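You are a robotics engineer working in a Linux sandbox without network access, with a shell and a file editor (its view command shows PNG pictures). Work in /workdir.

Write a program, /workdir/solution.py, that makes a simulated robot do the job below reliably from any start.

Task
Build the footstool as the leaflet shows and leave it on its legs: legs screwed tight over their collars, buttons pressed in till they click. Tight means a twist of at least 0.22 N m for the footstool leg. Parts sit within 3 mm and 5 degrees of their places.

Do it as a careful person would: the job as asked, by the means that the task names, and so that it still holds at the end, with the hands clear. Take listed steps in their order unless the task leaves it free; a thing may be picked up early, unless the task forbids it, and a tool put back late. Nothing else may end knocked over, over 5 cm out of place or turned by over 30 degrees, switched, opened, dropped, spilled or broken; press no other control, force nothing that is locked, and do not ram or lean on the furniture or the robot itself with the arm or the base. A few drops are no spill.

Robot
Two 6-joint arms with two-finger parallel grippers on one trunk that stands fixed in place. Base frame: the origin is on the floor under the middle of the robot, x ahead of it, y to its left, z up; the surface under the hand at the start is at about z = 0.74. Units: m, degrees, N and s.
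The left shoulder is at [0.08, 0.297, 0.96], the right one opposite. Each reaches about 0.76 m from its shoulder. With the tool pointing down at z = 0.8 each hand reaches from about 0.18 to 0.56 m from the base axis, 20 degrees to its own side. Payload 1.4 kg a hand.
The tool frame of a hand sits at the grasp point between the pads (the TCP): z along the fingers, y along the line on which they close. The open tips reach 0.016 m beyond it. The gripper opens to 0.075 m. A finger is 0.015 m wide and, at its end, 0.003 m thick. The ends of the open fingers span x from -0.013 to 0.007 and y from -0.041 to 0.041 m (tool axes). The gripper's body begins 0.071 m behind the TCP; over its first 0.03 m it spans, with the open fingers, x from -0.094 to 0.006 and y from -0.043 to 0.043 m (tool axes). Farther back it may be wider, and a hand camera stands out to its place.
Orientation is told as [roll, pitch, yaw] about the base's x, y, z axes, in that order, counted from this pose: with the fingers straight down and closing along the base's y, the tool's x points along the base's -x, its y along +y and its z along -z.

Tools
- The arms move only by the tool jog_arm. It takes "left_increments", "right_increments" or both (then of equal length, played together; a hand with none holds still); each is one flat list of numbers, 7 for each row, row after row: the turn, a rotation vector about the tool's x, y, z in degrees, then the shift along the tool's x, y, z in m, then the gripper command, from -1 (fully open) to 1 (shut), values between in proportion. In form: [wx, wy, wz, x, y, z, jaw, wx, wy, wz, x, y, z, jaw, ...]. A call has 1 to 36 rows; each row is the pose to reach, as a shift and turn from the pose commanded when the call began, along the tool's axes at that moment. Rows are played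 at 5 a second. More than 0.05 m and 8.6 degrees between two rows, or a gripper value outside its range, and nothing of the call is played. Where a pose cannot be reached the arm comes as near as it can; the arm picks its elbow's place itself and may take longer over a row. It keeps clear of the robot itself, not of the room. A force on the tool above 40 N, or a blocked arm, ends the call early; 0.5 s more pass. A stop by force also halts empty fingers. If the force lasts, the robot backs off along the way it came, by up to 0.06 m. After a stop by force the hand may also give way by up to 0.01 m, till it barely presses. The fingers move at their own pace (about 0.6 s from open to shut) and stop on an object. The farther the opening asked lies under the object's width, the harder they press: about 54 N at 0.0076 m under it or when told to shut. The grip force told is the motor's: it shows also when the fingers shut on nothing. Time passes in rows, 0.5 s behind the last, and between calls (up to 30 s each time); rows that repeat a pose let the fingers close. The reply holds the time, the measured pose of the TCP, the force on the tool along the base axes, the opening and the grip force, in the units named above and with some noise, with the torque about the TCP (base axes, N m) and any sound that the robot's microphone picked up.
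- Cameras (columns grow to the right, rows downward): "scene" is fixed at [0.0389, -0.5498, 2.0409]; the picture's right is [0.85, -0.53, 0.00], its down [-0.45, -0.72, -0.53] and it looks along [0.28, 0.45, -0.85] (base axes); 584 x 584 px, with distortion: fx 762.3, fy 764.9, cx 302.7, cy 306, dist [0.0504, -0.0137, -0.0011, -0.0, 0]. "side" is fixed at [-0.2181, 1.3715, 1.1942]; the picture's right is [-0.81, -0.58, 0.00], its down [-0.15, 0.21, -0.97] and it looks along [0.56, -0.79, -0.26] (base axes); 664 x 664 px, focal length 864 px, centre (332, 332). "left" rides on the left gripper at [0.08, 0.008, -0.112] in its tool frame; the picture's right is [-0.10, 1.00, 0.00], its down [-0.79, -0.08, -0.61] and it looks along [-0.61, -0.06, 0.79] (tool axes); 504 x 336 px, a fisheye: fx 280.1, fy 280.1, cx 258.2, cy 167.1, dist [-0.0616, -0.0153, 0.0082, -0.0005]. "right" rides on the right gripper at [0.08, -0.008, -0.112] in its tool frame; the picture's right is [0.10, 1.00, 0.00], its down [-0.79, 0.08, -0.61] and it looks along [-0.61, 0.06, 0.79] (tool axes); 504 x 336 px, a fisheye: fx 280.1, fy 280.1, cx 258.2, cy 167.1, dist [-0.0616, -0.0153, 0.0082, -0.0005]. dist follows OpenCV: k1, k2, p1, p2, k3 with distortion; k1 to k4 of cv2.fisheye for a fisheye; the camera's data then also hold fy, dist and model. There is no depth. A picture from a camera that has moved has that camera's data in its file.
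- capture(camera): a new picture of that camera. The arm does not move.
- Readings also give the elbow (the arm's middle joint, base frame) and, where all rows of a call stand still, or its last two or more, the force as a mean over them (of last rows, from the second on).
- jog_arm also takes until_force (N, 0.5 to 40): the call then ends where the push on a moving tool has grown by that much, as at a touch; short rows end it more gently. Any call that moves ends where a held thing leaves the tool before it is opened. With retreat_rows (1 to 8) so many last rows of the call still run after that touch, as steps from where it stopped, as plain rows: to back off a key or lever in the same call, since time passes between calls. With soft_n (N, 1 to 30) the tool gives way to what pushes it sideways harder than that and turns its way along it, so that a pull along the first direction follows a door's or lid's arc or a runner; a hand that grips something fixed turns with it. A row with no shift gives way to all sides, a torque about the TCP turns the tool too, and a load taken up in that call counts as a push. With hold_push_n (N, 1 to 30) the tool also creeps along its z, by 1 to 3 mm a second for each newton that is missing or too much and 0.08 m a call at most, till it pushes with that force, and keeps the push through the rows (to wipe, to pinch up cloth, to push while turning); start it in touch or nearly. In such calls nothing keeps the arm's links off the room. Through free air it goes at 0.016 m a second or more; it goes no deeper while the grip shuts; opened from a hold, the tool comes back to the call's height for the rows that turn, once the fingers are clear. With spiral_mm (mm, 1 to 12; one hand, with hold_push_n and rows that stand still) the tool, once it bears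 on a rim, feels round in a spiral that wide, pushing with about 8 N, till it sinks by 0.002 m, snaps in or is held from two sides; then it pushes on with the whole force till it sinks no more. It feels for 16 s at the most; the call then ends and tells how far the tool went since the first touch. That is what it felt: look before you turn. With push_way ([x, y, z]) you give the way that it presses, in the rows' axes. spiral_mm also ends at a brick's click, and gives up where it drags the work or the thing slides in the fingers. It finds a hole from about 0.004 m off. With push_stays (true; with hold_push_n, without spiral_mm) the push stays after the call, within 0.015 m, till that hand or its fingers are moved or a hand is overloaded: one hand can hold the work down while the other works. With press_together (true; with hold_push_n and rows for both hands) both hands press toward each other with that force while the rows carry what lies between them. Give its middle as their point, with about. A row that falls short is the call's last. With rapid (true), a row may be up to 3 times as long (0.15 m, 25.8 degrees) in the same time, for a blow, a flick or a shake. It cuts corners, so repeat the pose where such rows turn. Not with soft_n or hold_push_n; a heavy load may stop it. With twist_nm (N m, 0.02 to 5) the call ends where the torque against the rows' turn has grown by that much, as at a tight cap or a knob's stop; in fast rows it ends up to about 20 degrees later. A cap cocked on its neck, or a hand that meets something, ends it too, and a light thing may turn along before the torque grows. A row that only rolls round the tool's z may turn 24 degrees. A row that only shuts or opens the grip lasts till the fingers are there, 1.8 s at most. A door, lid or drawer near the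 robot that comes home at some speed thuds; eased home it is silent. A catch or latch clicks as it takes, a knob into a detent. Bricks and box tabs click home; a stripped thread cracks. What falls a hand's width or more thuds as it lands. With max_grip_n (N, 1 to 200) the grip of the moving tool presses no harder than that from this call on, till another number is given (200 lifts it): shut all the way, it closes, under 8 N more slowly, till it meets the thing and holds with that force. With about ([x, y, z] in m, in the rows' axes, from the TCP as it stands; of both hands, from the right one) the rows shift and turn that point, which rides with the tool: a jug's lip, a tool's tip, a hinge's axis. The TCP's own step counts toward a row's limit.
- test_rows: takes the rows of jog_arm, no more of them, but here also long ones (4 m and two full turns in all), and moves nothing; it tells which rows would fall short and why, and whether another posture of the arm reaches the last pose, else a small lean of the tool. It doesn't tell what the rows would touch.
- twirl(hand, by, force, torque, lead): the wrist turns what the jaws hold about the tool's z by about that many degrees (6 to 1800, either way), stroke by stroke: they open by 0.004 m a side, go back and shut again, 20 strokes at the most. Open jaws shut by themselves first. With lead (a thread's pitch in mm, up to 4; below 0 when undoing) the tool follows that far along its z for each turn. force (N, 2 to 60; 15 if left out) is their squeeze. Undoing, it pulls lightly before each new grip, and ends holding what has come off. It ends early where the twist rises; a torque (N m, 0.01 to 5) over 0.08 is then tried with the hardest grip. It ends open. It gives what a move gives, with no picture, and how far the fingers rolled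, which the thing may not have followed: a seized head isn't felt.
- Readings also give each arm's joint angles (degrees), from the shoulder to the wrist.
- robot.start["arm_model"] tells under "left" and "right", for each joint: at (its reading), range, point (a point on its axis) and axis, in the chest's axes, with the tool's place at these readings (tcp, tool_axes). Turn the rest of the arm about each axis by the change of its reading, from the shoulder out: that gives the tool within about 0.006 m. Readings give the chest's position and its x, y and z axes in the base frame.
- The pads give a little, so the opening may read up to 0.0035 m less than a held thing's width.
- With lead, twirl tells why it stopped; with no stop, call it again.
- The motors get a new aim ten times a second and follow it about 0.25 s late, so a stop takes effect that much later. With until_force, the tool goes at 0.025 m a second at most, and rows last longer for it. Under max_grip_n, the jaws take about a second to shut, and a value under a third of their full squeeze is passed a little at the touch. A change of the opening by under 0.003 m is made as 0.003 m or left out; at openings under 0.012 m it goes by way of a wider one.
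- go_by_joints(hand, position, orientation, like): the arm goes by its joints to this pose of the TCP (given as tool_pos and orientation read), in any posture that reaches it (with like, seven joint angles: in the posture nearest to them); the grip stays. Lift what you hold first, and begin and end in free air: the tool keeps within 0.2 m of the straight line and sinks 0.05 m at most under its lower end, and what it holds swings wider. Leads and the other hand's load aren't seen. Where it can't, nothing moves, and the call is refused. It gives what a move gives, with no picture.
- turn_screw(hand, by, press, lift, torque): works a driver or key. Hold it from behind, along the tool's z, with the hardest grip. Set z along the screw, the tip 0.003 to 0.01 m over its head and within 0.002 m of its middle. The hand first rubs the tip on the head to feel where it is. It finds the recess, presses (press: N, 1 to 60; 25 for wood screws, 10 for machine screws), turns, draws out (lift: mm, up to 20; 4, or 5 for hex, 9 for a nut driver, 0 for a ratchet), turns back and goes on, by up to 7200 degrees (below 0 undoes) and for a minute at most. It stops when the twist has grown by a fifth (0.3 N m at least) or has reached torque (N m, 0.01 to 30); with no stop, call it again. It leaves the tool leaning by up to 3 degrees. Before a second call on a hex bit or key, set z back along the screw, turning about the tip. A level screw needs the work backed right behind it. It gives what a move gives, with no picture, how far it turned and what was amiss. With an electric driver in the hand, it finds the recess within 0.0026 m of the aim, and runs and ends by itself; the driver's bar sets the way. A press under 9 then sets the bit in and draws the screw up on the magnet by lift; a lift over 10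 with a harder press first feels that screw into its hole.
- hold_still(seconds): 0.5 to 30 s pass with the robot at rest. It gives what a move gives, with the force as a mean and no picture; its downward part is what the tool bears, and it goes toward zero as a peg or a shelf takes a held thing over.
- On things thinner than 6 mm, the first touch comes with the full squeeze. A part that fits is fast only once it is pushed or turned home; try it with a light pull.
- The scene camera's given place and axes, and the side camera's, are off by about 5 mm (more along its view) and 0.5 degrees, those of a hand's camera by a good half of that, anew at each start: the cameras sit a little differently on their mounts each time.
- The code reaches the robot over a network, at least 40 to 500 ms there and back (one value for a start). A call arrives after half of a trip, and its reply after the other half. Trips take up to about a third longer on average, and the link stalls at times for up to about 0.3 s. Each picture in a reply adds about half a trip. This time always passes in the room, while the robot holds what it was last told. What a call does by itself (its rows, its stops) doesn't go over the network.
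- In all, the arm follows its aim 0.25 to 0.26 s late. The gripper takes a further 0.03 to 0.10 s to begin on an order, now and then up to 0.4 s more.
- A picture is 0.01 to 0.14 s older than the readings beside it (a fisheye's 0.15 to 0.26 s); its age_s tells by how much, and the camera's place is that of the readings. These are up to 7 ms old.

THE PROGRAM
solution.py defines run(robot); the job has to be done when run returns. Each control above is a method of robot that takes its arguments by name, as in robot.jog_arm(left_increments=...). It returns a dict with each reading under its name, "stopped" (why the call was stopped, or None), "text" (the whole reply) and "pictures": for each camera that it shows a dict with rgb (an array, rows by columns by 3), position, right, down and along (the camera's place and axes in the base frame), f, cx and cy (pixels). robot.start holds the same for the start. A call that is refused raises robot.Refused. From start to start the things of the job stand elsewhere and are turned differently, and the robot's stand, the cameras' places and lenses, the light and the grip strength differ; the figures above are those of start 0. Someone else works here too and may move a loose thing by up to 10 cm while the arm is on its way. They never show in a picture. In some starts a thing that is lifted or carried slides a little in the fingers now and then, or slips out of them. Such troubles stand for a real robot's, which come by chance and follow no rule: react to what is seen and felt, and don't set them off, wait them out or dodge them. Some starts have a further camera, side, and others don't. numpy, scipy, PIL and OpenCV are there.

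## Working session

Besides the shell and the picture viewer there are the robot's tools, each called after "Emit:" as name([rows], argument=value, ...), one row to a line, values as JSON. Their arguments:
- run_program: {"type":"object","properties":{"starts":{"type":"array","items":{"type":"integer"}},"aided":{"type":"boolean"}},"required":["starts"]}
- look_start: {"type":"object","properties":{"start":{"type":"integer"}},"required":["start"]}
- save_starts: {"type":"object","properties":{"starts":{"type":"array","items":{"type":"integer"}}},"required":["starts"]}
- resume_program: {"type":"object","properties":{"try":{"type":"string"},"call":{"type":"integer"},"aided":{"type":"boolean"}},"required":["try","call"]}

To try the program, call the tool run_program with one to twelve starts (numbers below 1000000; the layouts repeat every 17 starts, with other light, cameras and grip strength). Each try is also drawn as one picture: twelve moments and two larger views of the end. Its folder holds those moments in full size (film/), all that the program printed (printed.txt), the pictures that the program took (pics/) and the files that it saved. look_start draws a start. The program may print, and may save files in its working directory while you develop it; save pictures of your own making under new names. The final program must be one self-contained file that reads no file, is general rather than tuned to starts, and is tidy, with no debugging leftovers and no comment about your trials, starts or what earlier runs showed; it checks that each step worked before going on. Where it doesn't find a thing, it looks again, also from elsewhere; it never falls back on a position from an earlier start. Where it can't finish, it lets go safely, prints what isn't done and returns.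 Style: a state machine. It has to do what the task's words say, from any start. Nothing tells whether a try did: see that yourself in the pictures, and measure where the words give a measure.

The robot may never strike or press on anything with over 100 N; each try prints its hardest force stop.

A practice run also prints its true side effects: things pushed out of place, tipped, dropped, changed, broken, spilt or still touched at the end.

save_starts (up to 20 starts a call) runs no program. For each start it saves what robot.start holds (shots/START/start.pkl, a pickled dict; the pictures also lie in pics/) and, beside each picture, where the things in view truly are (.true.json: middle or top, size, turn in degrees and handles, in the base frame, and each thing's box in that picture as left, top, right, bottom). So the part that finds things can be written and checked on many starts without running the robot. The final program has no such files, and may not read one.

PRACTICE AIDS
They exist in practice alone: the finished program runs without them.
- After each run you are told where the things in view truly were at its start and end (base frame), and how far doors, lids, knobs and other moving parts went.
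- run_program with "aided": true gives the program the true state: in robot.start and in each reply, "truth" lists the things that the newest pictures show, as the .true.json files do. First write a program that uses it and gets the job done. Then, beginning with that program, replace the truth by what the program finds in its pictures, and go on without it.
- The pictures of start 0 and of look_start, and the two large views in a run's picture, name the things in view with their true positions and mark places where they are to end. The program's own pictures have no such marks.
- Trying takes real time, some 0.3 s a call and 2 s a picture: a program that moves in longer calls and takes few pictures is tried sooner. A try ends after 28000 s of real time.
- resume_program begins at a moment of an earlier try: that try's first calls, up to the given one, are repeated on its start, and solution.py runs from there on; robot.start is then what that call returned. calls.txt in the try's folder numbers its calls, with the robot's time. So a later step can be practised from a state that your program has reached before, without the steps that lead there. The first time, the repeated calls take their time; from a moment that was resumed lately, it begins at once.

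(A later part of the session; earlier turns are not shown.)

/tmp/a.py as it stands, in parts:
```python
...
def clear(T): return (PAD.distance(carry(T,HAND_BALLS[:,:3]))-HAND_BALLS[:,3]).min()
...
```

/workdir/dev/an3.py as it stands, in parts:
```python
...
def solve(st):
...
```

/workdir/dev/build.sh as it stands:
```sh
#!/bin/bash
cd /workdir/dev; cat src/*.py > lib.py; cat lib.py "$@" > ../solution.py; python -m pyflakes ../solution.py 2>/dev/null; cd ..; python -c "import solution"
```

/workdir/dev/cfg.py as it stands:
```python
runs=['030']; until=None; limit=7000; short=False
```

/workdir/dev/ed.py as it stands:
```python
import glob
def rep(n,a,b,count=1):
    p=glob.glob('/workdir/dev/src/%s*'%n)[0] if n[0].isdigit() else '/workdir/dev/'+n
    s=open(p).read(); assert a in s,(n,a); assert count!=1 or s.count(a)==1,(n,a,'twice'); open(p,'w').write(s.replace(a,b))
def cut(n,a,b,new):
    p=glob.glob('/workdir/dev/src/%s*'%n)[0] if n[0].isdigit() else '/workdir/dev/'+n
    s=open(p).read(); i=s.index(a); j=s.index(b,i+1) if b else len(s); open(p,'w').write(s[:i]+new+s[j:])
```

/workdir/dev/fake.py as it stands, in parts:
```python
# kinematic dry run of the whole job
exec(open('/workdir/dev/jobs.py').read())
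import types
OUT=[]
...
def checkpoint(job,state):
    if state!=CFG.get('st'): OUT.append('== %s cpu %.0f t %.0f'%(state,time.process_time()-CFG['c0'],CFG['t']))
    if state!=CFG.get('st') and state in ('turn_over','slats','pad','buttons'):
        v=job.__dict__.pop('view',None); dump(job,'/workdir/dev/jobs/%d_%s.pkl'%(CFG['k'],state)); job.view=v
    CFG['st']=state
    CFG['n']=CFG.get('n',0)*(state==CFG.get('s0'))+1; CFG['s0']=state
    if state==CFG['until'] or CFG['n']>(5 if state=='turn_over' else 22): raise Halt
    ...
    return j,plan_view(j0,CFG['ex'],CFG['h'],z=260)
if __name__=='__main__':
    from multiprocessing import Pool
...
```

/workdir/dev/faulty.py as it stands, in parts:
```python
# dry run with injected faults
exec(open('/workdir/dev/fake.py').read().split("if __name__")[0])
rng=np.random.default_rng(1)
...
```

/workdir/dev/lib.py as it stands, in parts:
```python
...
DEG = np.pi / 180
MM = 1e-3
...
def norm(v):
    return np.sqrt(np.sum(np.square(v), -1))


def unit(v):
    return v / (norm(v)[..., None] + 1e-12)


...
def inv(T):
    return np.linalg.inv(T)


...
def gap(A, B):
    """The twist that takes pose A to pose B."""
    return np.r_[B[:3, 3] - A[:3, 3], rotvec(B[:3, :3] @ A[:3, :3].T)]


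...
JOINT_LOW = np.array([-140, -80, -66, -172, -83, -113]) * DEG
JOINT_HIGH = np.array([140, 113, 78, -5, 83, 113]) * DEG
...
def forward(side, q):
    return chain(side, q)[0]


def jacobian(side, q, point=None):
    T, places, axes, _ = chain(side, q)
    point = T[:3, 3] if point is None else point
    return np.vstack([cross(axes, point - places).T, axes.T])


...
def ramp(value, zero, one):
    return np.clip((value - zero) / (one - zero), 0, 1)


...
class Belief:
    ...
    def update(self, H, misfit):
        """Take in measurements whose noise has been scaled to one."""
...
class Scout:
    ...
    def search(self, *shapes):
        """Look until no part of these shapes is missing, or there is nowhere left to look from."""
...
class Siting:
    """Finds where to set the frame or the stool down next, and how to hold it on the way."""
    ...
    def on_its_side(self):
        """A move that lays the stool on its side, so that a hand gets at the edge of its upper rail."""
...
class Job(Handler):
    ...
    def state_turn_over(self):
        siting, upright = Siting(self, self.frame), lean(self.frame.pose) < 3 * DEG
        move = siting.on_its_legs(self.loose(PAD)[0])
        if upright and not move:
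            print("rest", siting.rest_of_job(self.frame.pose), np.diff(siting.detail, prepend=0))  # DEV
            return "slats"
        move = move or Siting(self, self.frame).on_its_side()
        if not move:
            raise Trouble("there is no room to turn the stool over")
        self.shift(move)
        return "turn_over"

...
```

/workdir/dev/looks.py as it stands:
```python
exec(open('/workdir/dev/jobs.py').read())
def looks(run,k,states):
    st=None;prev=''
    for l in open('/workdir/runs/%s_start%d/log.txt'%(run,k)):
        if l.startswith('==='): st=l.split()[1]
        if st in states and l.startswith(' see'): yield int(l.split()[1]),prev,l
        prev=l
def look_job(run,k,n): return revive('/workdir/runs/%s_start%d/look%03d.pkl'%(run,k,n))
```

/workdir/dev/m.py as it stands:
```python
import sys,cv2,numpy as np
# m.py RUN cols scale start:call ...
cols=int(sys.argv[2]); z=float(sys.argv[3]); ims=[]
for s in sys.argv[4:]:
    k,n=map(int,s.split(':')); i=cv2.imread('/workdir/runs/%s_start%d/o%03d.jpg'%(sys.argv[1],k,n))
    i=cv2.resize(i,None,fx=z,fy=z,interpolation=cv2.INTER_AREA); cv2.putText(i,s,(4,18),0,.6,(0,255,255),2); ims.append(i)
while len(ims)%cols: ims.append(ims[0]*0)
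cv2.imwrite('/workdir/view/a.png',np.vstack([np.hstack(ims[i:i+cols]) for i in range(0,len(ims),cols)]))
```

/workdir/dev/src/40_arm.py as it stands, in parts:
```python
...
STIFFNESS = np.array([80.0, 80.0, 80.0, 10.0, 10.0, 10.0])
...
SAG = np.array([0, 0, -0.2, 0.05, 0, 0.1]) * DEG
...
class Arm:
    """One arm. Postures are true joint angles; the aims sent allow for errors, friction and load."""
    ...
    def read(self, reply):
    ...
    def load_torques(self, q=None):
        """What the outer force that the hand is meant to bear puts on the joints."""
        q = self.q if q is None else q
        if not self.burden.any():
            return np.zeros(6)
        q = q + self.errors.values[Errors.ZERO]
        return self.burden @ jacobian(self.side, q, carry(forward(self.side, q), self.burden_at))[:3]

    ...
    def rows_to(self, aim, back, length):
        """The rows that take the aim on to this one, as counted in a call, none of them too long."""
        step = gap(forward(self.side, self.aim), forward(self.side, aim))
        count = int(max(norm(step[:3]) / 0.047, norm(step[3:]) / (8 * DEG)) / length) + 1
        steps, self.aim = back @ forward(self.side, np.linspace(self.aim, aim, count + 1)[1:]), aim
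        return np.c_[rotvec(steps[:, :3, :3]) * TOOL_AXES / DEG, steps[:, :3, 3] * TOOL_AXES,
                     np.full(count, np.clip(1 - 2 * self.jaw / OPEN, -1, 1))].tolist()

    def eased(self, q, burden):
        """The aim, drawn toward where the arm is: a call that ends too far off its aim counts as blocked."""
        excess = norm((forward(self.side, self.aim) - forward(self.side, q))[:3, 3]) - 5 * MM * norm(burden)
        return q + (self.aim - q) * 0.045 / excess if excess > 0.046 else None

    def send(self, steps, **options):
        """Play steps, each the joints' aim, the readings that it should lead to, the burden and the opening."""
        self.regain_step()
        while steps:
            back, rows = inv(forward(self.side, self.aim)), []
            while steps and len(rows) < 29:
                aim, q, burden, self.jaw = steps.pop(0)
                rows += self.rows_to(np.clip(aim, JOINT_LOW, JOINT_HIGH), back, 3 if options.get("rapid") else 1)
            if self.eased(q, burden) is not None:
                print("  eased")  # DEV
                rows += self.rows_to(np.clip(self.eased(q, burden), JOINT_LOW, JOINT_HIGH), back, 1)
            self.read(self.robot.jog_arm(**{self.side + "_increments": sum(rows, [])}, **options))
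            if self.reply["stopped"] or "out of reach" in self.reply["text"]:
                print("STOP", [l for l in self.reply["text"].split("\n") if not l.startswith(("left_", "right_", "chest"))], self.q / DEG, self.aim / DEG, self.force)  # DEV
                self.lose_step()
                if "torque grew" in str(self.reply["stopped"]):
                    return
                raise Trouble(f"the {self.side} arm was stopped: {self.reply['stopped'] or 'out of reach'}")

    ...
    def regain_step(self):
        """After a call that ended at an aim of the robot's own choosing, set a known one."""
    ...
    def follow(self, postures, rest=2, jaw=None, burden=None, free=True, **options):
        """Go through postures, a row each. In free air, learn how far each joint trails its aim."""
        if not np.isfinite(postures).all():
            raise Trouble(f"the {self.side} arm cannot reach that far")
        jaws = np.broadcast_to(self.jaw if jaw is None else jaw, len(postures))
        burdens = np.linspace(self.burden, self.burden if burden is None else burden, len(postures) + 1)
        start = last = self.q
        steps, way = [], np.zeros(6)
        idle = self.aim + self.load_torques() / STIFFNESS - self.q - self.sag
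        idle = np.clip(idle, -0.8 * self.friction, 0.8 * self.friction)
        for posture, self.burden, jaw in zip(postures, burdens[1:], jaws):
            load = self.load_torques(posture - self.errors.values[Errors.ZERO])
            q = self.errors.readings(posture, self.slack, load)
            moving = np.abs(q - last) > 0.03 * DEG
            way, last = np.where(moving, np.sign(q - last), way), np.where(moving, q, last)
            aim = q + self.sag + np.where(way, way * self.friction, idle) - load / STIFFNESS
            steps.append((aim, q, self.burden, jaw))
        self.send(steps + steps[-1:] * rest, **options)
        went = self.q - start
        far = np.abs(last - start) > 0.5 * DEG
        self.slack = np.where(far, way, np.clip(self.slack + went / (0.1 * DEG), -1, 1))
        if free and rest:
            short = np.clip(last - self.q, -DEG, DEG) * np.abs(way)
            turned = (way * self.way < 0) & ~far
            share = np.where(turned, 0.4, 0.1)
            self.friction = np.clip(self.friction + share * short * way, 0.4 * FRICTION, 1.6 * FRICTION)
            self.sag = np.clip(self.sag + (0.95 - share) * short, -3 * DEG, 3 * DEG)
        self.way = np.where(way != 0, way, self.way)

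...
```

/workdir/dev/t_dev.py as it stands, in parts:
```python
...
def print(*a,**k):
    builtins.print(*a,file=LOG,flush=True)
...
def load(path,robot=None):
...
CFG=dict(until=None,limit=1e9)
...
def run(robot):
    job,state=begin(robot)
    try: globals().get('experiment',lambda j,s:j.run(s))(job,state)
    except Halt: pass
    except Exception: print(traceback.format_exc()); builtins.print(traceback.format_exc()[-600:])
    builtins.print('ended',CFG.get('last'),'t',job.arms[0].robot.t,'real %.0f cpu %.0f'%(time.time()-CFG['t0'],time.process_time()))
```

```bash
cd /workdir/dev; cat > blk.py <<'E'
exec(open('/workdir/dev/looks.py').read())
import re
for f in sorted(glob.glob('/workdir/runs/0[23]*/log.txt')):
    for l in open(f):
        if l.startswith('STOP') and 'blocked' in l:
            g=re.findall(r'\[([-\d\. ]+)\]',l)[-3:]
            q,a,F=[np.array(x.split(),float) for x in g]
            s='left' if 'left hand' in l else 'right'
            d=gap(forward(s,q*DEG),forward(s,a*DEG))
            print(f[14:26],re.search(r'row \d+',l)[0],'off %.0f'%(norm(d[:3])/MM),d[:3]/MM,'ang %.1f'%(norm(d[3:])/DEG),'F %.1f'%norm(F),F,a-q)
E
python blk.py
```

```text
020_start15/ row 4 off 63 [ 8.41 21.19 59.25] ang 10.0 F 0.2 [ 0.2 -0.1  0. ] [ 0.27 -2.76 -1.75 -4.83  3.33 -2.16]
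026_start10/ row 5 off 94 [ 7.99 -1.29 94.14] ang 15.5 F 1.4 [0.7 1.1 0.6] [-0.7  -4.55 -4.48 -7.63  1.08 -1.65]
026_start10/ row 11 off 136 [ -2.55   8.75 136.13] ang 20.3 F 2.3 [-0.2  0.5 -2.2] [ 0.32 -6.49 -4.98 -9.71  2.14 -1.77]
026_start10/ row 6 off 126 [  2.43   3.15 126.16] ang 17.3 F 4.1 [-0.9 -0.1 -4. ] [-0.45 -6.51 -5.1  -6.41  2.59 -1.51]
026_start10/ row 6 off 124 [  1.75   2.39 123.87] ang 16.8 F 3.7 [-0.6  0.4 -3.6] [-0.48 -6.68 -4.62 -6.35  2.68 -1.77]
026_start10/ row 6 off 122 [  2.95   2.48 121.7 ] ang 17.1 F 3.6 [-1.  -0.2 -3.5] [-0.58 -6.51 -4.38 -7.04  2.87 -1.66]
026_start10/ row 6 off 121 [  2.45   2.72 120.54] ang 16.5 F 3.8 [-1.2 -1.  -3.5] [-0.6  -6.33 -4.94 -6.05  3.24 -1.78]
026_start10/ row 6 off 117 [  2.16   4.4  116.98] ang 16.7 F 3.3 [ 0.3 -1.  -3.1] [-0.55 -6.08 -4.49 -7.04  3.66 -2.04]
026_start10/ row 6 off 115 [  2.61   4.09 114.91] ang 15.7 F 2.7 [-1.  -0.3 -2.5] [-0.59 -5.75 -5.63 -5.06  3.63 -1.73]
026_start10/ row 6 off 111 [  0.67   5.66 110.94] ang 16.0 F 3.9 [-0.6 -0.2 -3.8] [-0.6  -5.65 -4.62 -6.49  4.83 -2.34]
026_start15/ row 36 off 99 [ 7.79 10.03 97.82] ang 16.2 F 7.7 [-0.7  0.4 -7.7] [ 1.27 -5.6  -4.2  -6.18 -3.4   2.41]
026_start15/ row 21 off 112 [ -0.87   4.08 111.88] ang 20.9 F 6.7 [-0.1  1.1 -6.6] [ -0.79  -5.75  -2.31 -14.17   4.84  -3.38]
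026_start15/ row 6 off 122 [ -1.42  13.71 121.05] ang 21.6 F 7.2 [-0.1  0.3 -7.2] [  0.13  -5.78  -4.18 -12.56   4.93  -3.06]
026_start15/ row 6 off 112 [  0.87  14.61 111.5 ] ang 19.2 F 7.4 [ 0.1 -0.4 -7.4] [  0.16  -5.27  -4.49 -10.25   4.43  -2.91]
026_start8/l row 36 off 111 [  2.7   18.84 108.92] ang 20.5 F 4.4 [-2.4  0.7 -3.6] [  0.33  -6.32  -2.16 -14.78   8.03  -7.11]
026_start8/l row 6 off 109 [ 10.22  10.39 107.55] ang 18.0 F 2.9 [-0.2  1.  -2.7] [  0.17  -5.29  -4.75 -10.42   7.35  -6.6 ]
026_start8/l row 6 off 109 [ 10.47  11.23 107.73] ang 17.9 F 3.7 [-2.   1.7 -2.6] [ 0.13 -5.46 -4.64 -9.9   7.82 -6.47]
026_start8/l row 6 off 108 [ 11.61  12.36 106.87] ang 18.1 F 3.3 [-2.   1.2 -2.3] [ 0.16 -5.33 -4.65 -9.58  8.44 -6.11]
026_start8/l row 6 off 109 [ 12.81  13.14 107.18] ang 17.9 F 3.8 [-1.4  1.5 -3.2] [ 0.12 -5.36 -4.51 -9.44  8.96 -6.77]
026_start8/l row 6 off 108 [ 14.7   12.79 105.76] ang 17.9 F 2.8 [-2.   1.3 -1.5] [ 0.05 -5.04 -4.92 -8.57  9.48 -6.2 ]
026_start8/l row 6 off 107 [ 15.61  13.72 104.99] ang 17.9 F 3.5 [-1.1  1.3 -3.1] [ 0.   -5.05 -5.07 -7.69 10.02 -5.68]
026_start8/l row 4 off 126 [ -5.41  13.49 124.77] ang 16.3 F 1.2 [ 0.5  0.8 -0.8] [ 0.82 -4.91 -3.2  -7.56 -0.17 -1.85]
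026_start8/l row 6 off 134 [ -1.58  10.42 133.54] ang 17.5 F 1.0 [-0.6  0.  -0.8] [ 0.35 -5.67 -2.68 -8.31  0.31 -2.26]
026_start8/l row 6 off 133 [ -1.31  10.8  132.36] ang 17.4 F 2.0 [-0.2  0.  -2. ] [ 0.36 -5.18 -3.47 -8.03  0.22 -2.15]
026_start8/l row 6 off 133 [ -0.3   10.91 132.57] ang 17.5 F 1.1 [-0.9 -0.3 -0.6] [ 0.28 -4.71 -4.48 -7.6   0.26 -2.17]
026_start8/l row 6 off 132 [ -1.65  11.09 131.46] ang 17.3 F 1.5 [-0.6 -0.6 -1.2] [ 0.39 -4.52 -5.03 -6.98  0.19 -2.11]
027_start0/l row 5 off 136 [-99.72 -28.33 -88.16] ang 22.0 F 5.1 [ 0.2 -0.1  5.1] [ 0.16  7.21  4.67 10.16 -0.78 -0.63]
027_start0/l row 6 off 147 [-104.52  -30.59  -98.41] ang 23.0 F 5.9 [-1.8 -0.5  5.6] [-0.23  8.51  4.68  9.81  0.37  0.64]
029_start0/l row 4 off 84 [-33.23  -2.9  -77.33] ang 11.2 F 1.6 [-0.3 -0.1  1.6] [ 0.29  3.55  2.08  5.37  1.75 -2.1 ]
029_start0/l row 6 off 111 [-51.09 -17.16 -97.52] ang 15.9 F 2.6 [-1.9 -0.3  1.8] [-0.28  4.7   2.42  8.74  1.39  0.28]
029_start0/l row 4 off 101 [-42.48  -9.83 -90.89] ang 13.9 F 1.2 [0.4 0.4 1.1] [-0.19  4.53  1.86  6.66  2.49 -4.9 ]
029_start0/l row 4 off 100 [-47.1  -41.27 -77.53] ang 19.7 F 1.9 [-0.7 -0.5  1.7] [ 0.04  3.07  1.61 14.82  3.01 -1.83]
029_start0/l row 6 off 120 [-55.37 -51.95 -92.32] ang 22.3 F 2.0 [-0.5 -0.9  1.7] [-0.07  4.69  2.32 15.15  2.93 -2.64]
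029_start0/l row 4 off 94 [-44.47 -41.97 -70.8 ] ang 18.0 F 2.5 [-1.5 -0.4  2. ] [-0.13  2.12  2.79 13.    2.5  -1.65]
030_start24/ row 16 off 31 [ -8.77  -0.06 -30.13] ang 7.7 F 1.7 [-1.7  0.   0.4] [-1.72  4.42  1.89 -3.78  3.29 -4.56]
030_start25/ row 29 off 119 [ -1.78  23.99 116.24] ang 22.2 F 7.2 [ 0.4 -1.4 -7.1] [  0.04  -6.42  -2.79 -13.51  12.57  -6.05]
030_start25/ row 6 off 112 [  5.87  16.95 110.71] ang 17.8 F 2.6 [-1.3  0.7 -2.2] [ 0.09 -5.94 -4.39 -8.16 10.17 -5.85]
030_start25/ row 29 off 113 [  7.88  17.11 111.37] ang 21.9 F 15.2 [-14.7  -1.2   3.5] [  0.    -4.32  -2.8  -16.47  10.05  -7.15]
030_start25/ row 7 off 109 [ 10.63  11.7  107.57] ang 17.1 F 2.8 [-2.1  0.2 -1.8] [ 0.11 -5.26 -4.31 -8.97  7.4  -5.8 ]
030_start25/ row 30 off 124 [ 30.89 -10.14 119.34] ang 23.1 F 8.3 [ 0.9 -0.3 -8.2] [  0.36  -3.68  -5.43 -13.14  -1.96  -1.6 ]
030_start25/ row 29 off 119 [ -2.01  25.03 116.69] ang 21.7 F 3.7 [-1.  -0.3 -3.5] [  0.1   -7.03  -2.12 -13.19  12.54  -6.32]
030_start25/ row 6 off 108 [  5.18  13.63 106.64] ang 16.3 F 3.1 [-2.1  2.  -1.2] [ 0.01 -5.9  -4.62 -6.67  8.87 -5.22]
030_start25/ row 29 off 125 [ -2.36  26.19 122.56] ang 23.0 F 8.8 [-0.1 -0.5 -8.8] [  0.02  -7.29  -1.92 -14.61  12.93  -6.68]
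030_start25/ row 6 off 115 [  5.8   18.28 113.38] ang 18.1 F 2.7 [-1.6  0.4 -2.1] [ 0.13 -6.25 -4.07 -8.47 10.18 -6.04]
030_start25/ row 29 off 117 [ -1.16  25.25 114.03] ang 21.4 F 6.5 [-0.2 -0.8 -6.4] [  0.27  -6.57  -2.22 -13.35  11.72  -6.15]
030_start25/ row 6 off 111 [  8.36  15.79 109.78] ang 17.1 F 2.2 [-1.5  0.4 -1.5] [ 0.26 -5.51 -5.14 -7.18  9.42 -5.68]
030_start25/ row 29 off 124 [ -1.62  26.48 121.46] ang 22.8 F 7.3 [ 0.2 -1.2 -7.2] [  0.21  -7.17  -2.5  -13.44  12.51  -5.66]
030_start25/ row 6 off 113 [  6.61  15.05 111.56] ang 17.8 F 2.6 [-1.7  1.8 -0.8] [ 0.07 -5.97 -4.49 -8.23  9.4  -5.45]
030_start25/ row 29 off 90 [ 8.44 11.98 89.22] ang 19.1 F 8.1 [ 0.5 -0.7 -8.1] [ -0.58  -2.92  -2.2  -15.34   8.96  -6.37]
030_start25/ row 6 off 114 [ 20.22  13.96 111.26] ang 20.2 F 1.6 [-1.2  1.1 -0.1] [  0.05  -4.76  -5.23 -10.62   9.62  -6.37]
030_start25/ row 29 off 119 [ -2.23  27.05 116.31] ang 21.8 F 6.9 [ 0.7 -0.1 -6.9] [  0.25  -6.99  -1.74 -13.74  12.26  -6.44]
030_start25/ row 6 off 112 [  7.98  14.65 111.  ] ang 17.0 F 2.8 [-2.   0.5 -1.9] [ 0.17 -5.52 -5.46 -6.78  9.19 -5.31]
030_start25/ row 29 off 113 [ -3.22  25.01 110.55] ang 20.3 F 6.8 [-0.7 -0.2 -6.8] [  0.18  -6.62  -2.   -12.47  11.34  -6.1 ]
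030_start25/ row 6 off 112 [  6.93  16.32 110.95] ang 17.6 F 2.0 [-1.3  0.3 -1.5] [ 0.2  -5.95 -4.44 -8.02  9.44 -5.57]
```

```bash
cd /workdir/dev; python - <<'E'
s=open('blk.py').read()
s=s.replace("print(f[14:26]","W=-np.linalg.solve(jacobian(s,q*DEG).T,STIFFNESS*((a-q)*DEG-SAG)); print(f[14:26],W,F,'off %.0f'%(norm(d[:3])/MM),q); continue\n            print(f[14:26]")
exec(s.replace('0[23]*','030*'))
E
```

```text
030_start24/ [-3.38  2.66 17.96 -0.46 -1.87  1.2 ] [-1.7  0.   0.4] off 31 [ 27.65  37.47   8.71 -32.79   0.38 -21.  ]
030_start25/ [ 12.54 -11.   -12.29  -0.37   3.72   2.76] [ 0.4 -1.4 -7.1] off 119 [-38.35  24.5   11.82 -92.81  45.51 -57.17]
030_start25/ [  1.47  -0.62 -19.24  -0.28  -0.62  -0.11] [-1.3  0.7 -2.2] off 112 [-38.33  24.08  10.   -86.19  43.4  -54.81]
030_start25/ [ 5.48 -4.61 -6.81 -0.94  3.96  1.14] [-14.7  -1.2   3.5] off 113 [ -36.94   20.71   19.21 -102.09   37.6   -61.49]
030_start25/ [  0.21   0.17 -17.97  -0.42  -0.98  -0.27] [-2.1  0.2 -1.8] off 109 [-36.88  19.57  17.21 -95.3   36.53 -58.4 ]
030_start25/ [-12.98   1.34 -20.42  -1.23  -3.1    1.05] [ 0.9 -0.3 -8.2] off 124 [-15.12  12.4   -1.21 -60.01 -26.   -55.51]
030_start25/ [ 17.67 -16.78 -11.84   0.02   4.68   4.29] [-1.  -0.3 -3.5] off 119 [-39.13  26.02  10.61 -91.8   45.79 -56.3 ]
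030_start25/ [ -0.22   1.66 -20.75  -0.13  -1.71  -0.75] [-2.1  2.  -1.2] off 108 [-39.17  25.48   9.2  -87.6   44.99 -55.02]
030_start25/ [ 20.43 -18.67 -10.56   0.06   5.6    4.78] [-0.1 -0.5 -8.8] off 125 [-38.72  25.88  10.01 -91.58  44.09 -56.71]
030_start25/ [  4.04  -3.4  -18.23  -0.16   0.09   0.61] [-1.6  0.4 -2.1] off 115 [-38.76  25.41   7.29 -84.61  42.38 -54.4 ]
030_start25/ [ 15.59 -14.93 -10.84  -0.15   4.37   3.72] [-0.2 -0.8 -6.4] off 117 [-38.37  25.56  10.42 -93.08  45.02 -57.4 ]
030_start25/ [ -4.79   4.58 -21.38  -0.48  -2.33  -1.59] [-1.5  0.4 -1.5] off 111 [-38.32  24.89   9.18 -86.6   43.1  -54.99]
030_start25/ [ 16.59 -14.91 -13.12   0.1    4.     3.54] [ 0.2 -1.2 -7.2] off 124 [-38.52  25.81  10.9  -93.19  44.31 -57.41]
030_start25/ [  0.91  -0.04 -19.48  -0.21  -0.89  -0.26] [-1.7  1.8 -0.8] off 113 [-38.47  24.93   9.12 -87.    43.03 -55.18]
030_start25/ [ 5.5  -0.67 -2.24 -1.34  4.37  0.38] [ 0.5 -0.7 -8.1] off 90 [-34.13  -1.52  35.28 -98.19  35.3  -49.  ]
030_start25/ [  0.07   1.26 -21.3   -0.81  -1.07  -0.57] [-1.2  1.1 -0.1] off 114 [-33.94  -2.11  33.8  -85.6   29.49 -46.09]
030_start25/ [ 19.76 -18.73 -10.16   0.03   5.28   4.68] [ 0.7 -0.1 -6.9] off 119 [-38.59  26.33   9.98 -93.01  44.6  -57.5 ]
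030_start25/ [ -6.35   6.81 -22.6   -0.52  -3.03  -2.2 ] [-2.   0.5 -1.9] off 112 [-38.53  25.41   8.9  -87.7   42.97 -55.8 ]
030_start25/ [ 17.19 -15.45 -10.87  -0.15   4.26   3.84] [-0.7 -0.2 -6.8] off 113 [-38.17  25.88  10.19 -94.4   45.52 -57.2 ]
030_start25/ [  0.67  -0.36 -19.38  -0.21  -0.92  -0.24] [-1.3  0.3 -1.5] off 112 [-38.14  25.57   8.74 -87.33  43.01 -54.9 ]
```

```bash
cd /workdir/dev; python - <<'E'
s=open('blk.py').read()
s=s.replace("print(f[14:26]","W=-np.linalg.solve(jacobian(s,q*DEG).T,STIFFNESS*((a-q)*DEG-SAG)); print(f[14:26],W,F,'off %.0f ang %.1f |F| %.1f'%(norm(d[:3])/MM,norm(d[3:])/DEG,norm(W[:3]))); continue\n            print(f[14:26]")
exec(s.replace('0[23]*','02[079]*'))
E
ls x_*; ls -d ../runs/02[789]*; cut -c1-200 ../runs/029_start0/log.txt | grep -v STOP | head -50
```

```text
020_start15/ [ 2.44  1.24 -7.02 -0.42 -0.33 -0.24] [ 0.2 -0.1  0. ] off 63 ang 10.0 |F| 7.5
027_start0/l [ 7.32  1.22 18.56 -0.19  1.43  0.21] [ 0.2 -0.1  5.1] off 136 ang 22.0 |F| 20.0
027_start0/l [-0.26  0.78 22.22 -0.14  0.06 -0.14] [-1.8 -0.5  5.6] off 147 ang 23.0 |F| 22.2
029_start0/l [ 3.81  0.72  8.08 -0.36  1.11 -0.22] [-0.3 -0.1  1.6] off 84 ang 11.2 |F| 9.0
029_start0/l [-2.78  0.1  10.7   0.23  0.32 -0.18] [-1.9 -0.3  1.8] off 111 ang 15.9 |F| 11.1
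029_start0/l [-7.53 -2.44 11.27 -0.4  -0.05  0.57] [0.4 0.4 1.1] off 101 ang 13.9 |F| 13.8
029_start0/l [-1.98 -1.95  7.01  0.94 -1.28  0.01] [-0.7 -0.5  1.7] off 100 ang 19.7 |F| 7.5
029_start0/l [-1.49 -0.88 15.61 -0.14  0.23 -0.06] [-0.5 -0.9  1.7] off 120 ang 22.3 |F| 15.7
029_start0/l [ 4.23  6.24  1.6   0.35 -1.14 -0.69] [-1.5 -0.4  2. ] off 94 ang 18.0 |F| 7.7
x_block.py
x_body.py
x_but.py
x_fine.py
../runs/027_start0
../runs/028_start0
../runs/029_start0
Traceback (most recent call last):
  File "solution.py", line 3089, in run
    try: globals().get('experiment',lambda j,s:j.run(s))(job,state)
         ~~~~~~~~~~~~~~~~~~~~~~~~~~~~~~~~~~~~~~~~~~~~~~~^^^^^^^^^^^
  File "solution.py", line 3116, in experiment
    a.burden=np.zeros(3); a.swing(a.reach(shifted(T,.2*Z-.1*unit(d)*(p[0]>.7))))
                          ~~~~~~~^^^^^^^^^^^^^^^^^^^^^^^^^^^^^^^^^^^^^^^^^^^^^^^
  File "solution.py", line 1559, in swing
    turns = norm(rotvec(T[1:, :3, :3] @ T[:-1, :3, :3].transpose(0, 2, 1)))
                 ~~~~~~^^^^^^^^^^^^^^^^^^^^^^^^^^^^^^^^^^^^^^^^^^^^^^^^^^^
  File "solution.py", line 64, in rotvec
    return Rotation.from_matrix(R).as_rotvec()
           ~~~~~~~~~~~~~~~~~~~~^^^
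  File "scipy/spatial/transform/_rotation.pyx", line 1159, in scipy.spatial.transform._rotation.Rotation.from_matrix
numpy.linalg.LinAlgError: SVD did not converge
```

```bash
cd /workdir/dev; bash build.sh t_dev.py; cat > tgive.py <<'E'
import sys; args=sys.argv[1:]; __name__='x'
exec(open('/workdir/dev/fake.py').read().split("if __name__")[0].replace("exec(open('/workdir/dev/jobs.py').read())","__name__='__main__'; exec(open('/workdir/dev/jobs.py').read())"))
_f=Arm.follow
def follow(s,postures,**o):
    if norm(s.burden)>8 and len(postures)>12:
        ex=[];an=[]
        for p in postures:
            d=gap(forward(s.side,p),forward(s.side,p-s.load_torques(p)/STIFFNESS)); ex.append(norm(d[:3])/MM-5*norm(s.burden)); an.append(norm(d[3:])/DEG)
        builtins.print(len(postures),np.int32(ex[::3]),np.int32(an[::3]))
    _f(s,postures,**o)
Arm.follow=follow
def checkpoint(job,state):
    if state!='turn_over': raise Halt
for a in args:
    k,n=a.split(':'); builtins.print(a)
    j,st=load(glob.glob('/workdir/runs/030_start%s/state_%s_*'%(k,n))[0]); CFG.update(t=0,ex=[],h=[]); OUT.clear()
    for a in j.arms: a.robot=types.SimpleNamespace(Refused=FloatingPointError)
    try: j.run(st)
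    except Halt: pass
    builtins.print('\n'.join(OUT))
E
A=""; for k in 18 21 22 24 25 26 27 31; do A="$A $k:$(grep -m1 '=== turn_over' ../runs/030_start$k/log.txt | cut -d' ' -f4)"; done; timeout 500 python tgive.py 25:806 $A 2>&1 | cut -c1-200
```

```text
25:806
33 [-26 -18  -7   3  13  20  24  24  21  17  14] [ 3  5  8 10 12 13 13 13 13 13 12]
shift stool at [0.488, 0.158, 0.84] left cost 18.7 pitch 90 [0.56 0.14 0.89] 128
rest 20.37484599548013 [ 5.83  2.25  2.23 10.07]
18:698
35 [-24 -24 -23 -22 -21 -20 -17 -11  -6  -2   0   0] [ 3  3  4  4  5  5  5  6  7  8  9 10]
36 [ -6 -10  -8   2  15  26  34  38  38  32  21   8] [ 9  8  9 12 14 16 17 18 18 17 15 12]
21 [ -5  -9 -12 -15 -17 -19 -20] [10  9  8  7  7  6  6]
shift stool at [0.387, 0.166, 0.753] left cost 3.0 pitch 170 [0.49 0.23 0.84] 112
shift stool at [0.488, 0.234, 0.841] left cost 19.9 pitch 90 [0.44 0.16 0.89] 135
shift stool at [0.44, 0.162, 0.89] left cost 11.1 pitch 20 [0.42 0.16 0.89] 7
rest 9.008127358755312 [0.11 0.48 0.58 7.85]
21:861
38 [-24 -26 -27 -27 -24 -19 -16 -14 -14 -15 -18 -17 -12] [4 4 3 3 4 5 6 6 7 7 7 7 8]
39 [-9 -4  0  4  3  1  1  2  4  6  8  6  2] [ 8  9 10 11 11 10 10 10 10 11 11 11 10]
13 [-3 -2  0  2  4] [ 9 10 10 11 11]
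shift stool at [0.388, 0.168, 0.752] left cost 2.8 pitch 170 [0.42 0.11 0.84] 98
shift stool at [0.416, 0.114, 0.841] left cost 19.0 pitch 90 [0.46 0.09 0.89] 158
shift stool at [0.464, 0.09, 0.89] left cost 10.9 pitch 28 [0.49 0.09 0.89] 7
rest 8.446048479041274 [1.3  0.99 1.05 5.1 ]
22:800
38 [-24 -25 -26 -26 -21 -14  -8  -4  -2  -2  -3  -5  -6] [ 3  3  3  3  4  6  7  8  9 10 10 10 10]
34 [-9  1 12 24 34 41 45 44 39 30 20 11] [ 8 11 14 16 17 18 19 19 18 16 14 12]
shift stool at [0.393, 0.165, 0.752] left cost 3.0 pitch 170 [0.39 0.09 0.84] 90
shift stool at [0.392, 0.09, 0.841] left cost 17.0 pitch 90 [0.46 0.07 0.89] 128
rest 15.356724907913122 [3.18 1.5  1.57 9.11]
24:720
38 [-22 -22 -21 -19 -14  -9  -6  -5  -5  -8 -11 -10  -3] [ 3  3  3  4  5  6  7  8  8  8  8  9 10]
37 [ 3 13 22 30 36 39 38 33 25 17  9  0 -5] [11 14 16 17 18 18 18 17 15 13 11  9  8]
13 [ 5  6  8 11 13] [11 12 12 13 14]
shift stool at [0.412, 0.233, 0.752] left cost 3.1 pitch 170 [0.46 0.28 0.84] 120
shift stool at [0.464, 0.282, 0.841] left cost 17.8 pitch 90 [0.49 0.26 0.89] 172
shift stool at [0.488, 0.258, 0.89] left cost 10.3 pitch 28 [0.46 0.26 0.89] 23
rest 8.54949092648773 [0.29 0.66 0.81 6.79]
25:782
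37 [-21 -25 -27 -28 -25 -20 -16 -13 -12 -12 -14 -11  -6] [5 4 3 3 3 4 5 6 6 7 7 8 8]
33 [-26 -18  -8   3  12  20  24  24  21  17  14] [ 3  5  8 10 12 13 13 13 13 13 12]
shift stool at [0.412, 0.163, 0.753] left cost 3.1 pitch 170 [0.49 0.16 0.84] 105
shift stool at [0.488, 0.162, 0.841] left cost 18.7 pitch 90 [0.56 0.14 0.89] 128
rest 20.458480894908117 [ 5.83  2.24  2.23 10.16]
26:691
37 [-25 -27 -28 -26 -20 -14 -10  -7  -7  -8 -11  -6   0] [ 3  2  2  3  4  5  6  7  8  8  8  9 10]
72 [ -6 -10 -13 -14 -14 -14 -13 -12 -10  -8  -5  -2   0   0   2   3   4   4   5   6   4   1  -2  -5] [ 8  8  8  8  8  8  9  9 10 10 11 11 11 11 11 12 12 12 12 12 12 10 10  9]
shift stool at [0.399, 0.225, 0.753] left cost 2.9 pitch 170 [0.49 0.23 0.84] 112
shift stool at [0.488, 0.234, 0.841] left cost 18.3 pitch 90 [0.46 0.23 0.89] 172
shift stool at [0.464, 0.234, 0.89] left cost 17.3 pitch 20 [0.42 0.26 0.89] 0
rest 13.298253307831551 [ 0.13  0.79  0.58 11.8 ]
27:642
44 [-23 -25 -25 -23 -19 -13  -5   1   6   8   7   4   0  -3  -3] [ 3  2  2  3  4  6  7  9  9 10 10 10 10 10 10]
54 [27 21 22 28 33 35 36 34 31 27 22 17 18 19 21 23 25 27] [12 12 12 14 15 16 16 16 16 16 15 14 15 15 15 16 16 16]
shift stool at [0.417, 0.243, 0.752] left cost 3.0 pitch 170 [0.46 0.16 0.84] 38
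shift stool at [0.464, 0.162, 0.841] right cost 19.7 pitch 40 [0.49 0.14 0.89] 105
rest 17.730187899136272 [ 2.55  0.59  2.54 12.05]
31:767
38 [-25 -25 -25 -24 -18 -13 -10  -8  -7  -9 -12 -10  -3] [ 3  2  2  3  5  6  6  7  8  8  8  9 10]
38 [-10  -6  -2   2  12  19  24  24  21  15   6   4   9] [ 8  9 10 11 13 14 14 14 14 13 11 11 12]
shift stool at [0.392, 0.186, 0.753] left cost 3.0 pitch 170 [0.46 0.23 0.84] 112
shift stool at [0.464, 0.234, 0.841] left cost 15.1 pitch 90 [0.49 0.19 0.89] 135
rest 12.658119064054272 [0.72 1.03 2.87 8.04]
```

```bash
cd /workdir/dev; sed -e 's/builtins.print(len(postures),np.int32(ex\[::3\]),np.int32(an\[::3\]))/builtins.print(np.c_[(postures-s.errors.values[:6])\/DEG,np.array([-s.load_torques(p)\/STIFFNESS\/DEG for p in postures]),Space(j.world,s).room(postures,.025)\/MM][[0,10,20,26,27,28,29,32]].round(1),s.sag\/DEG,s.friction\/DEG)/' tgive.py > /tmp/tg2.py; python /tmp/tg2.py 25:806; python m.py 030 2 0.6 25:816 25:825
```

```text
25:806
[[ -17.9   25.1  -13.6  -33.2  -15.8  -57.8   -0.    -2.7   -1.8    1.    -0.3    0.4   34.4]
 [ -28.3   28.5  -29.2  -37.     6.   -59.4   -0.    -3.4   -2.4   -4.4    5.1   -1.7   59.6]
 [ -35.4   25.9   -8.8  -67.8   32.8  -59.1   -0.    -3.6   -2.7   -6.1    9.2   -3.4   40.1]
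 [ -39.4   24.4    4.5  -87.7   48.2  -59.    -0.    -3.4   -2.6   -5.6    9.8   -4.    41.5]
 [ -39.3   24.3    7.8  -92.4   48.4  -59.1   -0.    -3.4   -2.6   -5.9    9.6   -4.    39.1]
 [ -39.1   24.2   11.1  -97.1   48.7  -59.2   -0.    -3.4   -2.6   -6.1    9.4   -4.    37.6]
 [ -39.    24.1   14.4 -101.8   48.9  -59.3   -0.    -3.4   -2.6   -6.3    9.1   -4.    36.9]
 [ -38.7   23.9   22.  -112.6   49.5  -59.5   -0.    -3.3   -2.5   -6.8    8.5   -4.    30.3]] [ 0.11  0.34  0.23 -0.68 -0.97  0.14] [0.13 1.15 0.94 0.74 0.62 0.56]
shift stool at [0.488, 0.158, 0.84] left cost 18.7 pitch 90 [0.56 0.14 0.89] 128
rest 20.37484599548013 [ 5.83  2.25  2.23 10.07]
```

```bash
cd /workdir/dev; python - <<'E'
from ed import *
cut('40',"    def eased(self","            self.read(self.robot.jog_arm(**{self.side + \"_increments\": sum",'''    def eased(self, q, neutral):
        """A call counts as blocked if it ends farther off its aim than the force told accounts for. Gives a safe aim
        if one is needed: first the joints' friction is taken up the other way, then the hand is left to give."""
        J = jacobian(self.side, q)
        off = J[:3] @ (self.aim - q)
        excess = unit(off) @ (J[:3] - 5 * MM * STIFFNESS * inv(J).T[:3])
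        best = neutral - 0.7 * self.friction * np.sign(excess)
        now, lowest = excess @ (self.aim - q), excess @ (best - q)
        if norm(off) < 0.046 or now < 0.036:
            return None
        print("  eased", np.array([norm(off), now, lowest]) / MM)  # DEV
        aim = self.aim + (best - self.aim) * ramp(0.035, now, min(lowest, now - MM))
        return q + (aim - q) * 0.045 / max(lowest, 0.045)

    def send(self, steps, **options):
        """Play steps: the joints' aim, the readings that it should lead to, the aim without friction, the opening."""
        self.regain_step()
        while steps:
            back, rows = inv(forward(self.side, self.aim)), []
            while steps and len(rows) < 29:
                aim, q, neutral, self.jaw = steps.pop(0)
                rows += self.rows_to(np.clip(aim, JOINT_LOW, JOINT_HIGH), back, 3 if options.get("rapid") else 1)
            aim = self.eased(q, neutral)
            if aim is not None:
                rows += self.rows_to(np.clip(aim, JOINT_LOW, JOINT_HIGH), back, 1)
''')
rep('40',"""            aim = q + self.sag + np.where(way, way * self.friction, idle) - load / STIFFNESS
            steps.append((aim, q, self.burden, jaw))
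""","""            neutral = q + self.sag - load / STIFFNESS
            steps.append((neutral + np.where(way, way * self.friction, idle), q, neutral, jaw))
""")
rep('90',"""        move = move or Siting(self, self.frame).on_its_side()
""","""        if not move or self.setbacks == 3 and not upright:
            move = siting.on_its_side() or move
""")
E
grep -c eased ../runs/030*/log.txt; grep -h "press" ../runs/030*/log.txt | cut -c1-100 | awk '{print $2}' | sort | uniq -c; grep -h -B3 "STOP.*out of reach" ../runs/030_start{18,21,22,23}/log.txt | cut -c1-420 | head -40
```

```text
../runs/030_start17/log.txt:16
../runs/030_start18/log.txt:32
../runs/030_start19/log.txt:21
../runs/030_start21/log.txt:30
../runs/030_start22/log.txt:21
../runs/030_start23/log.txt:21
../runs/030_start24/log.txt:37
../runs/030_start25/log.txt:31
../runs/030_start26/log.txt:32
../runs/030_start27/log.txt:34
../runs/030_start29/log.txt:14
../runs/030_start31/log.txt:35
     66 10
      7 done:
  feel [0.23 0.07 5.63] [ 1.1  1.6 -1.8] 
  feel [2.72 8.01 4.84] [-0.7 -2.1  1.3] 
  feel [0.27 1.72 5.56] [ 1.3  2.2 -4. ] 
STOP ['time: 1125.1', "right hand out of reach, approached as far as the arm can: row 13 (row 13: the arm would meet the robot's body; short by 0.005 m and 1.0 degrees)", "right joints allow a turn about the tool's z of: [0.0, -10.0]"] [  72.09   35.57   60.07 -178.63  -25.32   -0.72] [  73.03   36.21   58.81 -172.    -25.99   -0.78] [1.6 2.9 1.5]
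legs: the right arm was stopped: out of reach
=== legs call 562 t 1126 cpu 34
STOP ['time: 1130.0', "right hand out of reach, approached as far as the arm can: row 1 (row 1: the arm would meet the robot's body; short by 0.033 m and 4.0 degrees)", "right joints allow a turn about the tool's z of: [0.0, -40.0]"] [  72.41   33.31   59.03 -173.39  -26.59   -0.61] [ 19.66  69.44 -51.78 -12.6  -23.08  15.43] [-0.9 -1.2 -1.2]
recover: the right arm was stopped: out of reach
STOP ['time: 1132.4', "right hand out of reach, approached as far as the arm can: row 1 (row 1: the arm would meet the robot's body; short by 0.016 m and 2.0 degrees)", "right joints allow a turn about the tool's z of: [0.0, -40.0]"] [  72.41   33.29   59.01 -173.31  -26.59   -0.61] [  73.3    29.53   56.9  -169.93  -27.83   -1.47] [-0.7 -0.8 -1.5]
--
fetch button at [0.225, -0.118, 0.757] left cost 0.6 pitch 28 False
 see 1135 l [-0.18  0.29  0.26] 
  nudge [ -3.21   2.15 -18.71]
STOP ['time: 1975.5', "left hand out of reach, approached as far as the arm can: row 1 (row 1: the arm would meet the robot's body; short by 0.006 m and 2.0 degrees)", "left joints allow a turn about the tool's z of: [0.0, -20.0]"] [-67.04  34.18  16.99 -80.81 -12.84 -17.23] [-67.73  34.5   17.76 -79.68 -14.06 -17.51] [ 0.2 -0.2  1.1]
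buttons: the left arm was stopped: out of reach
=== buttons call 1138 t 1977 cpu 104
fetch button at [0.23, -0.227, 0.758] left cost 1.6 pitch 28 False
STOP ['time: 1982.7', "left hand out of reach, approached as far as the arm can: row 5 (row 5: the arm would meet the robot's body; short by 0.014 m and 0.0 degrees)", "left joints allow a turn about the tool's z of: [20.0, -130.0]"] [-71.88  50.21 -19.49 -61.79 -10.71 -13.29] [-72.31  53.66 -22.44 -62.12  -9.94 -12.31] [-1.5  4.   0.6]
--
=== buttons call 1258 t 2159 cpu 109
fetch button at [0.225, -0.118, 0.757] left cost 1.5 pitch 28 False
 see 1261 l [-0.18  0.98  0.42] 
STOP ['time: 2168.2', "left hand out of reach, approached as far as the arm can: row 2 (row 2: the arm would meet the robot's body; short by 0.003 m and 0.0 degrees)", "left joints allow a turn about the tool's z of: [10.0, -220.0]"] [-63.61  49.29 -13.59 -32.78 -29.59 -99.98] [-64.25  50.6  -12.1  -34.61 -28.77 -99.53] [ 0.9 -0.1  2.2]
--
fetch button at [0.23, -0.227, 0.758] left cost 1.7 pitch 28 False
 see 1297 l [-0.81  0.12 -0.11] 
  nudge [ -1.41  -0.36 -14.5 ]
STOP ['time: 2231.9', "left hand out of reach, approached as far as the arm can: row 1 (row 1: the arm would meet the robot's body; short by 0.013 m and 1.0 degrees)", "left joints allow a turn about the tool's z of: [0.0, -170.0]"] [-69.39  60.11 -30.99 -51.2  -23.41 -43.89] [-69.67  60.87 -30.04 -52.13 -24.01 -44.25] [ 2.  -3.7  0.2]
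--
=== buttons call 1300 t 2233 cpu 111
fetch button at [0.225, -0.118, 0.757] left cost 2.1 pitch 20 False
 see 1306 l [ 0.12 -0.22 -0.26] 
STOP ['time: 2240.8', "left hand out of reach, approached as far as the arm can: row 1 (row 1: the arm would meet the robot's body; short by 0.02 m and 2.0 degrees)", "left joints allow a turn about the tool's z of: [10.0, -140.0]"] [-68.33  36.7    5.99 -64.82  -9.42 -17.22] [-68.93  39.58   8.09 -68.76  -8.31 -16.15] [ 1.4 -2.5 -0.3]
--
=== buttons call 1347 t 2290 cpu 112
fetch button at [0.225, -0.118, 0.757] left cost 2.0 pitch 28 False
 see 1349 l [0.36 0.11 0.24] 
STOP ['time: 2296.1', "left hand out of reach, approached as far as the arm can: row 2 (row 2: the arm would meet the robot's body; short by 0.011 m and 0.0 degrees)", "left joints allow a turn about the tool's z of: [0.0, -150.0]"] [-65.6   34.58  13.08 -73.11 -19.1  -32.09] [-66.16  36.97  14.64 -76.07 -20.34 -31.74] [ 0.2 -0.9  1.9]
--
=== buttons call 1351 t 2297 cpu 113
```

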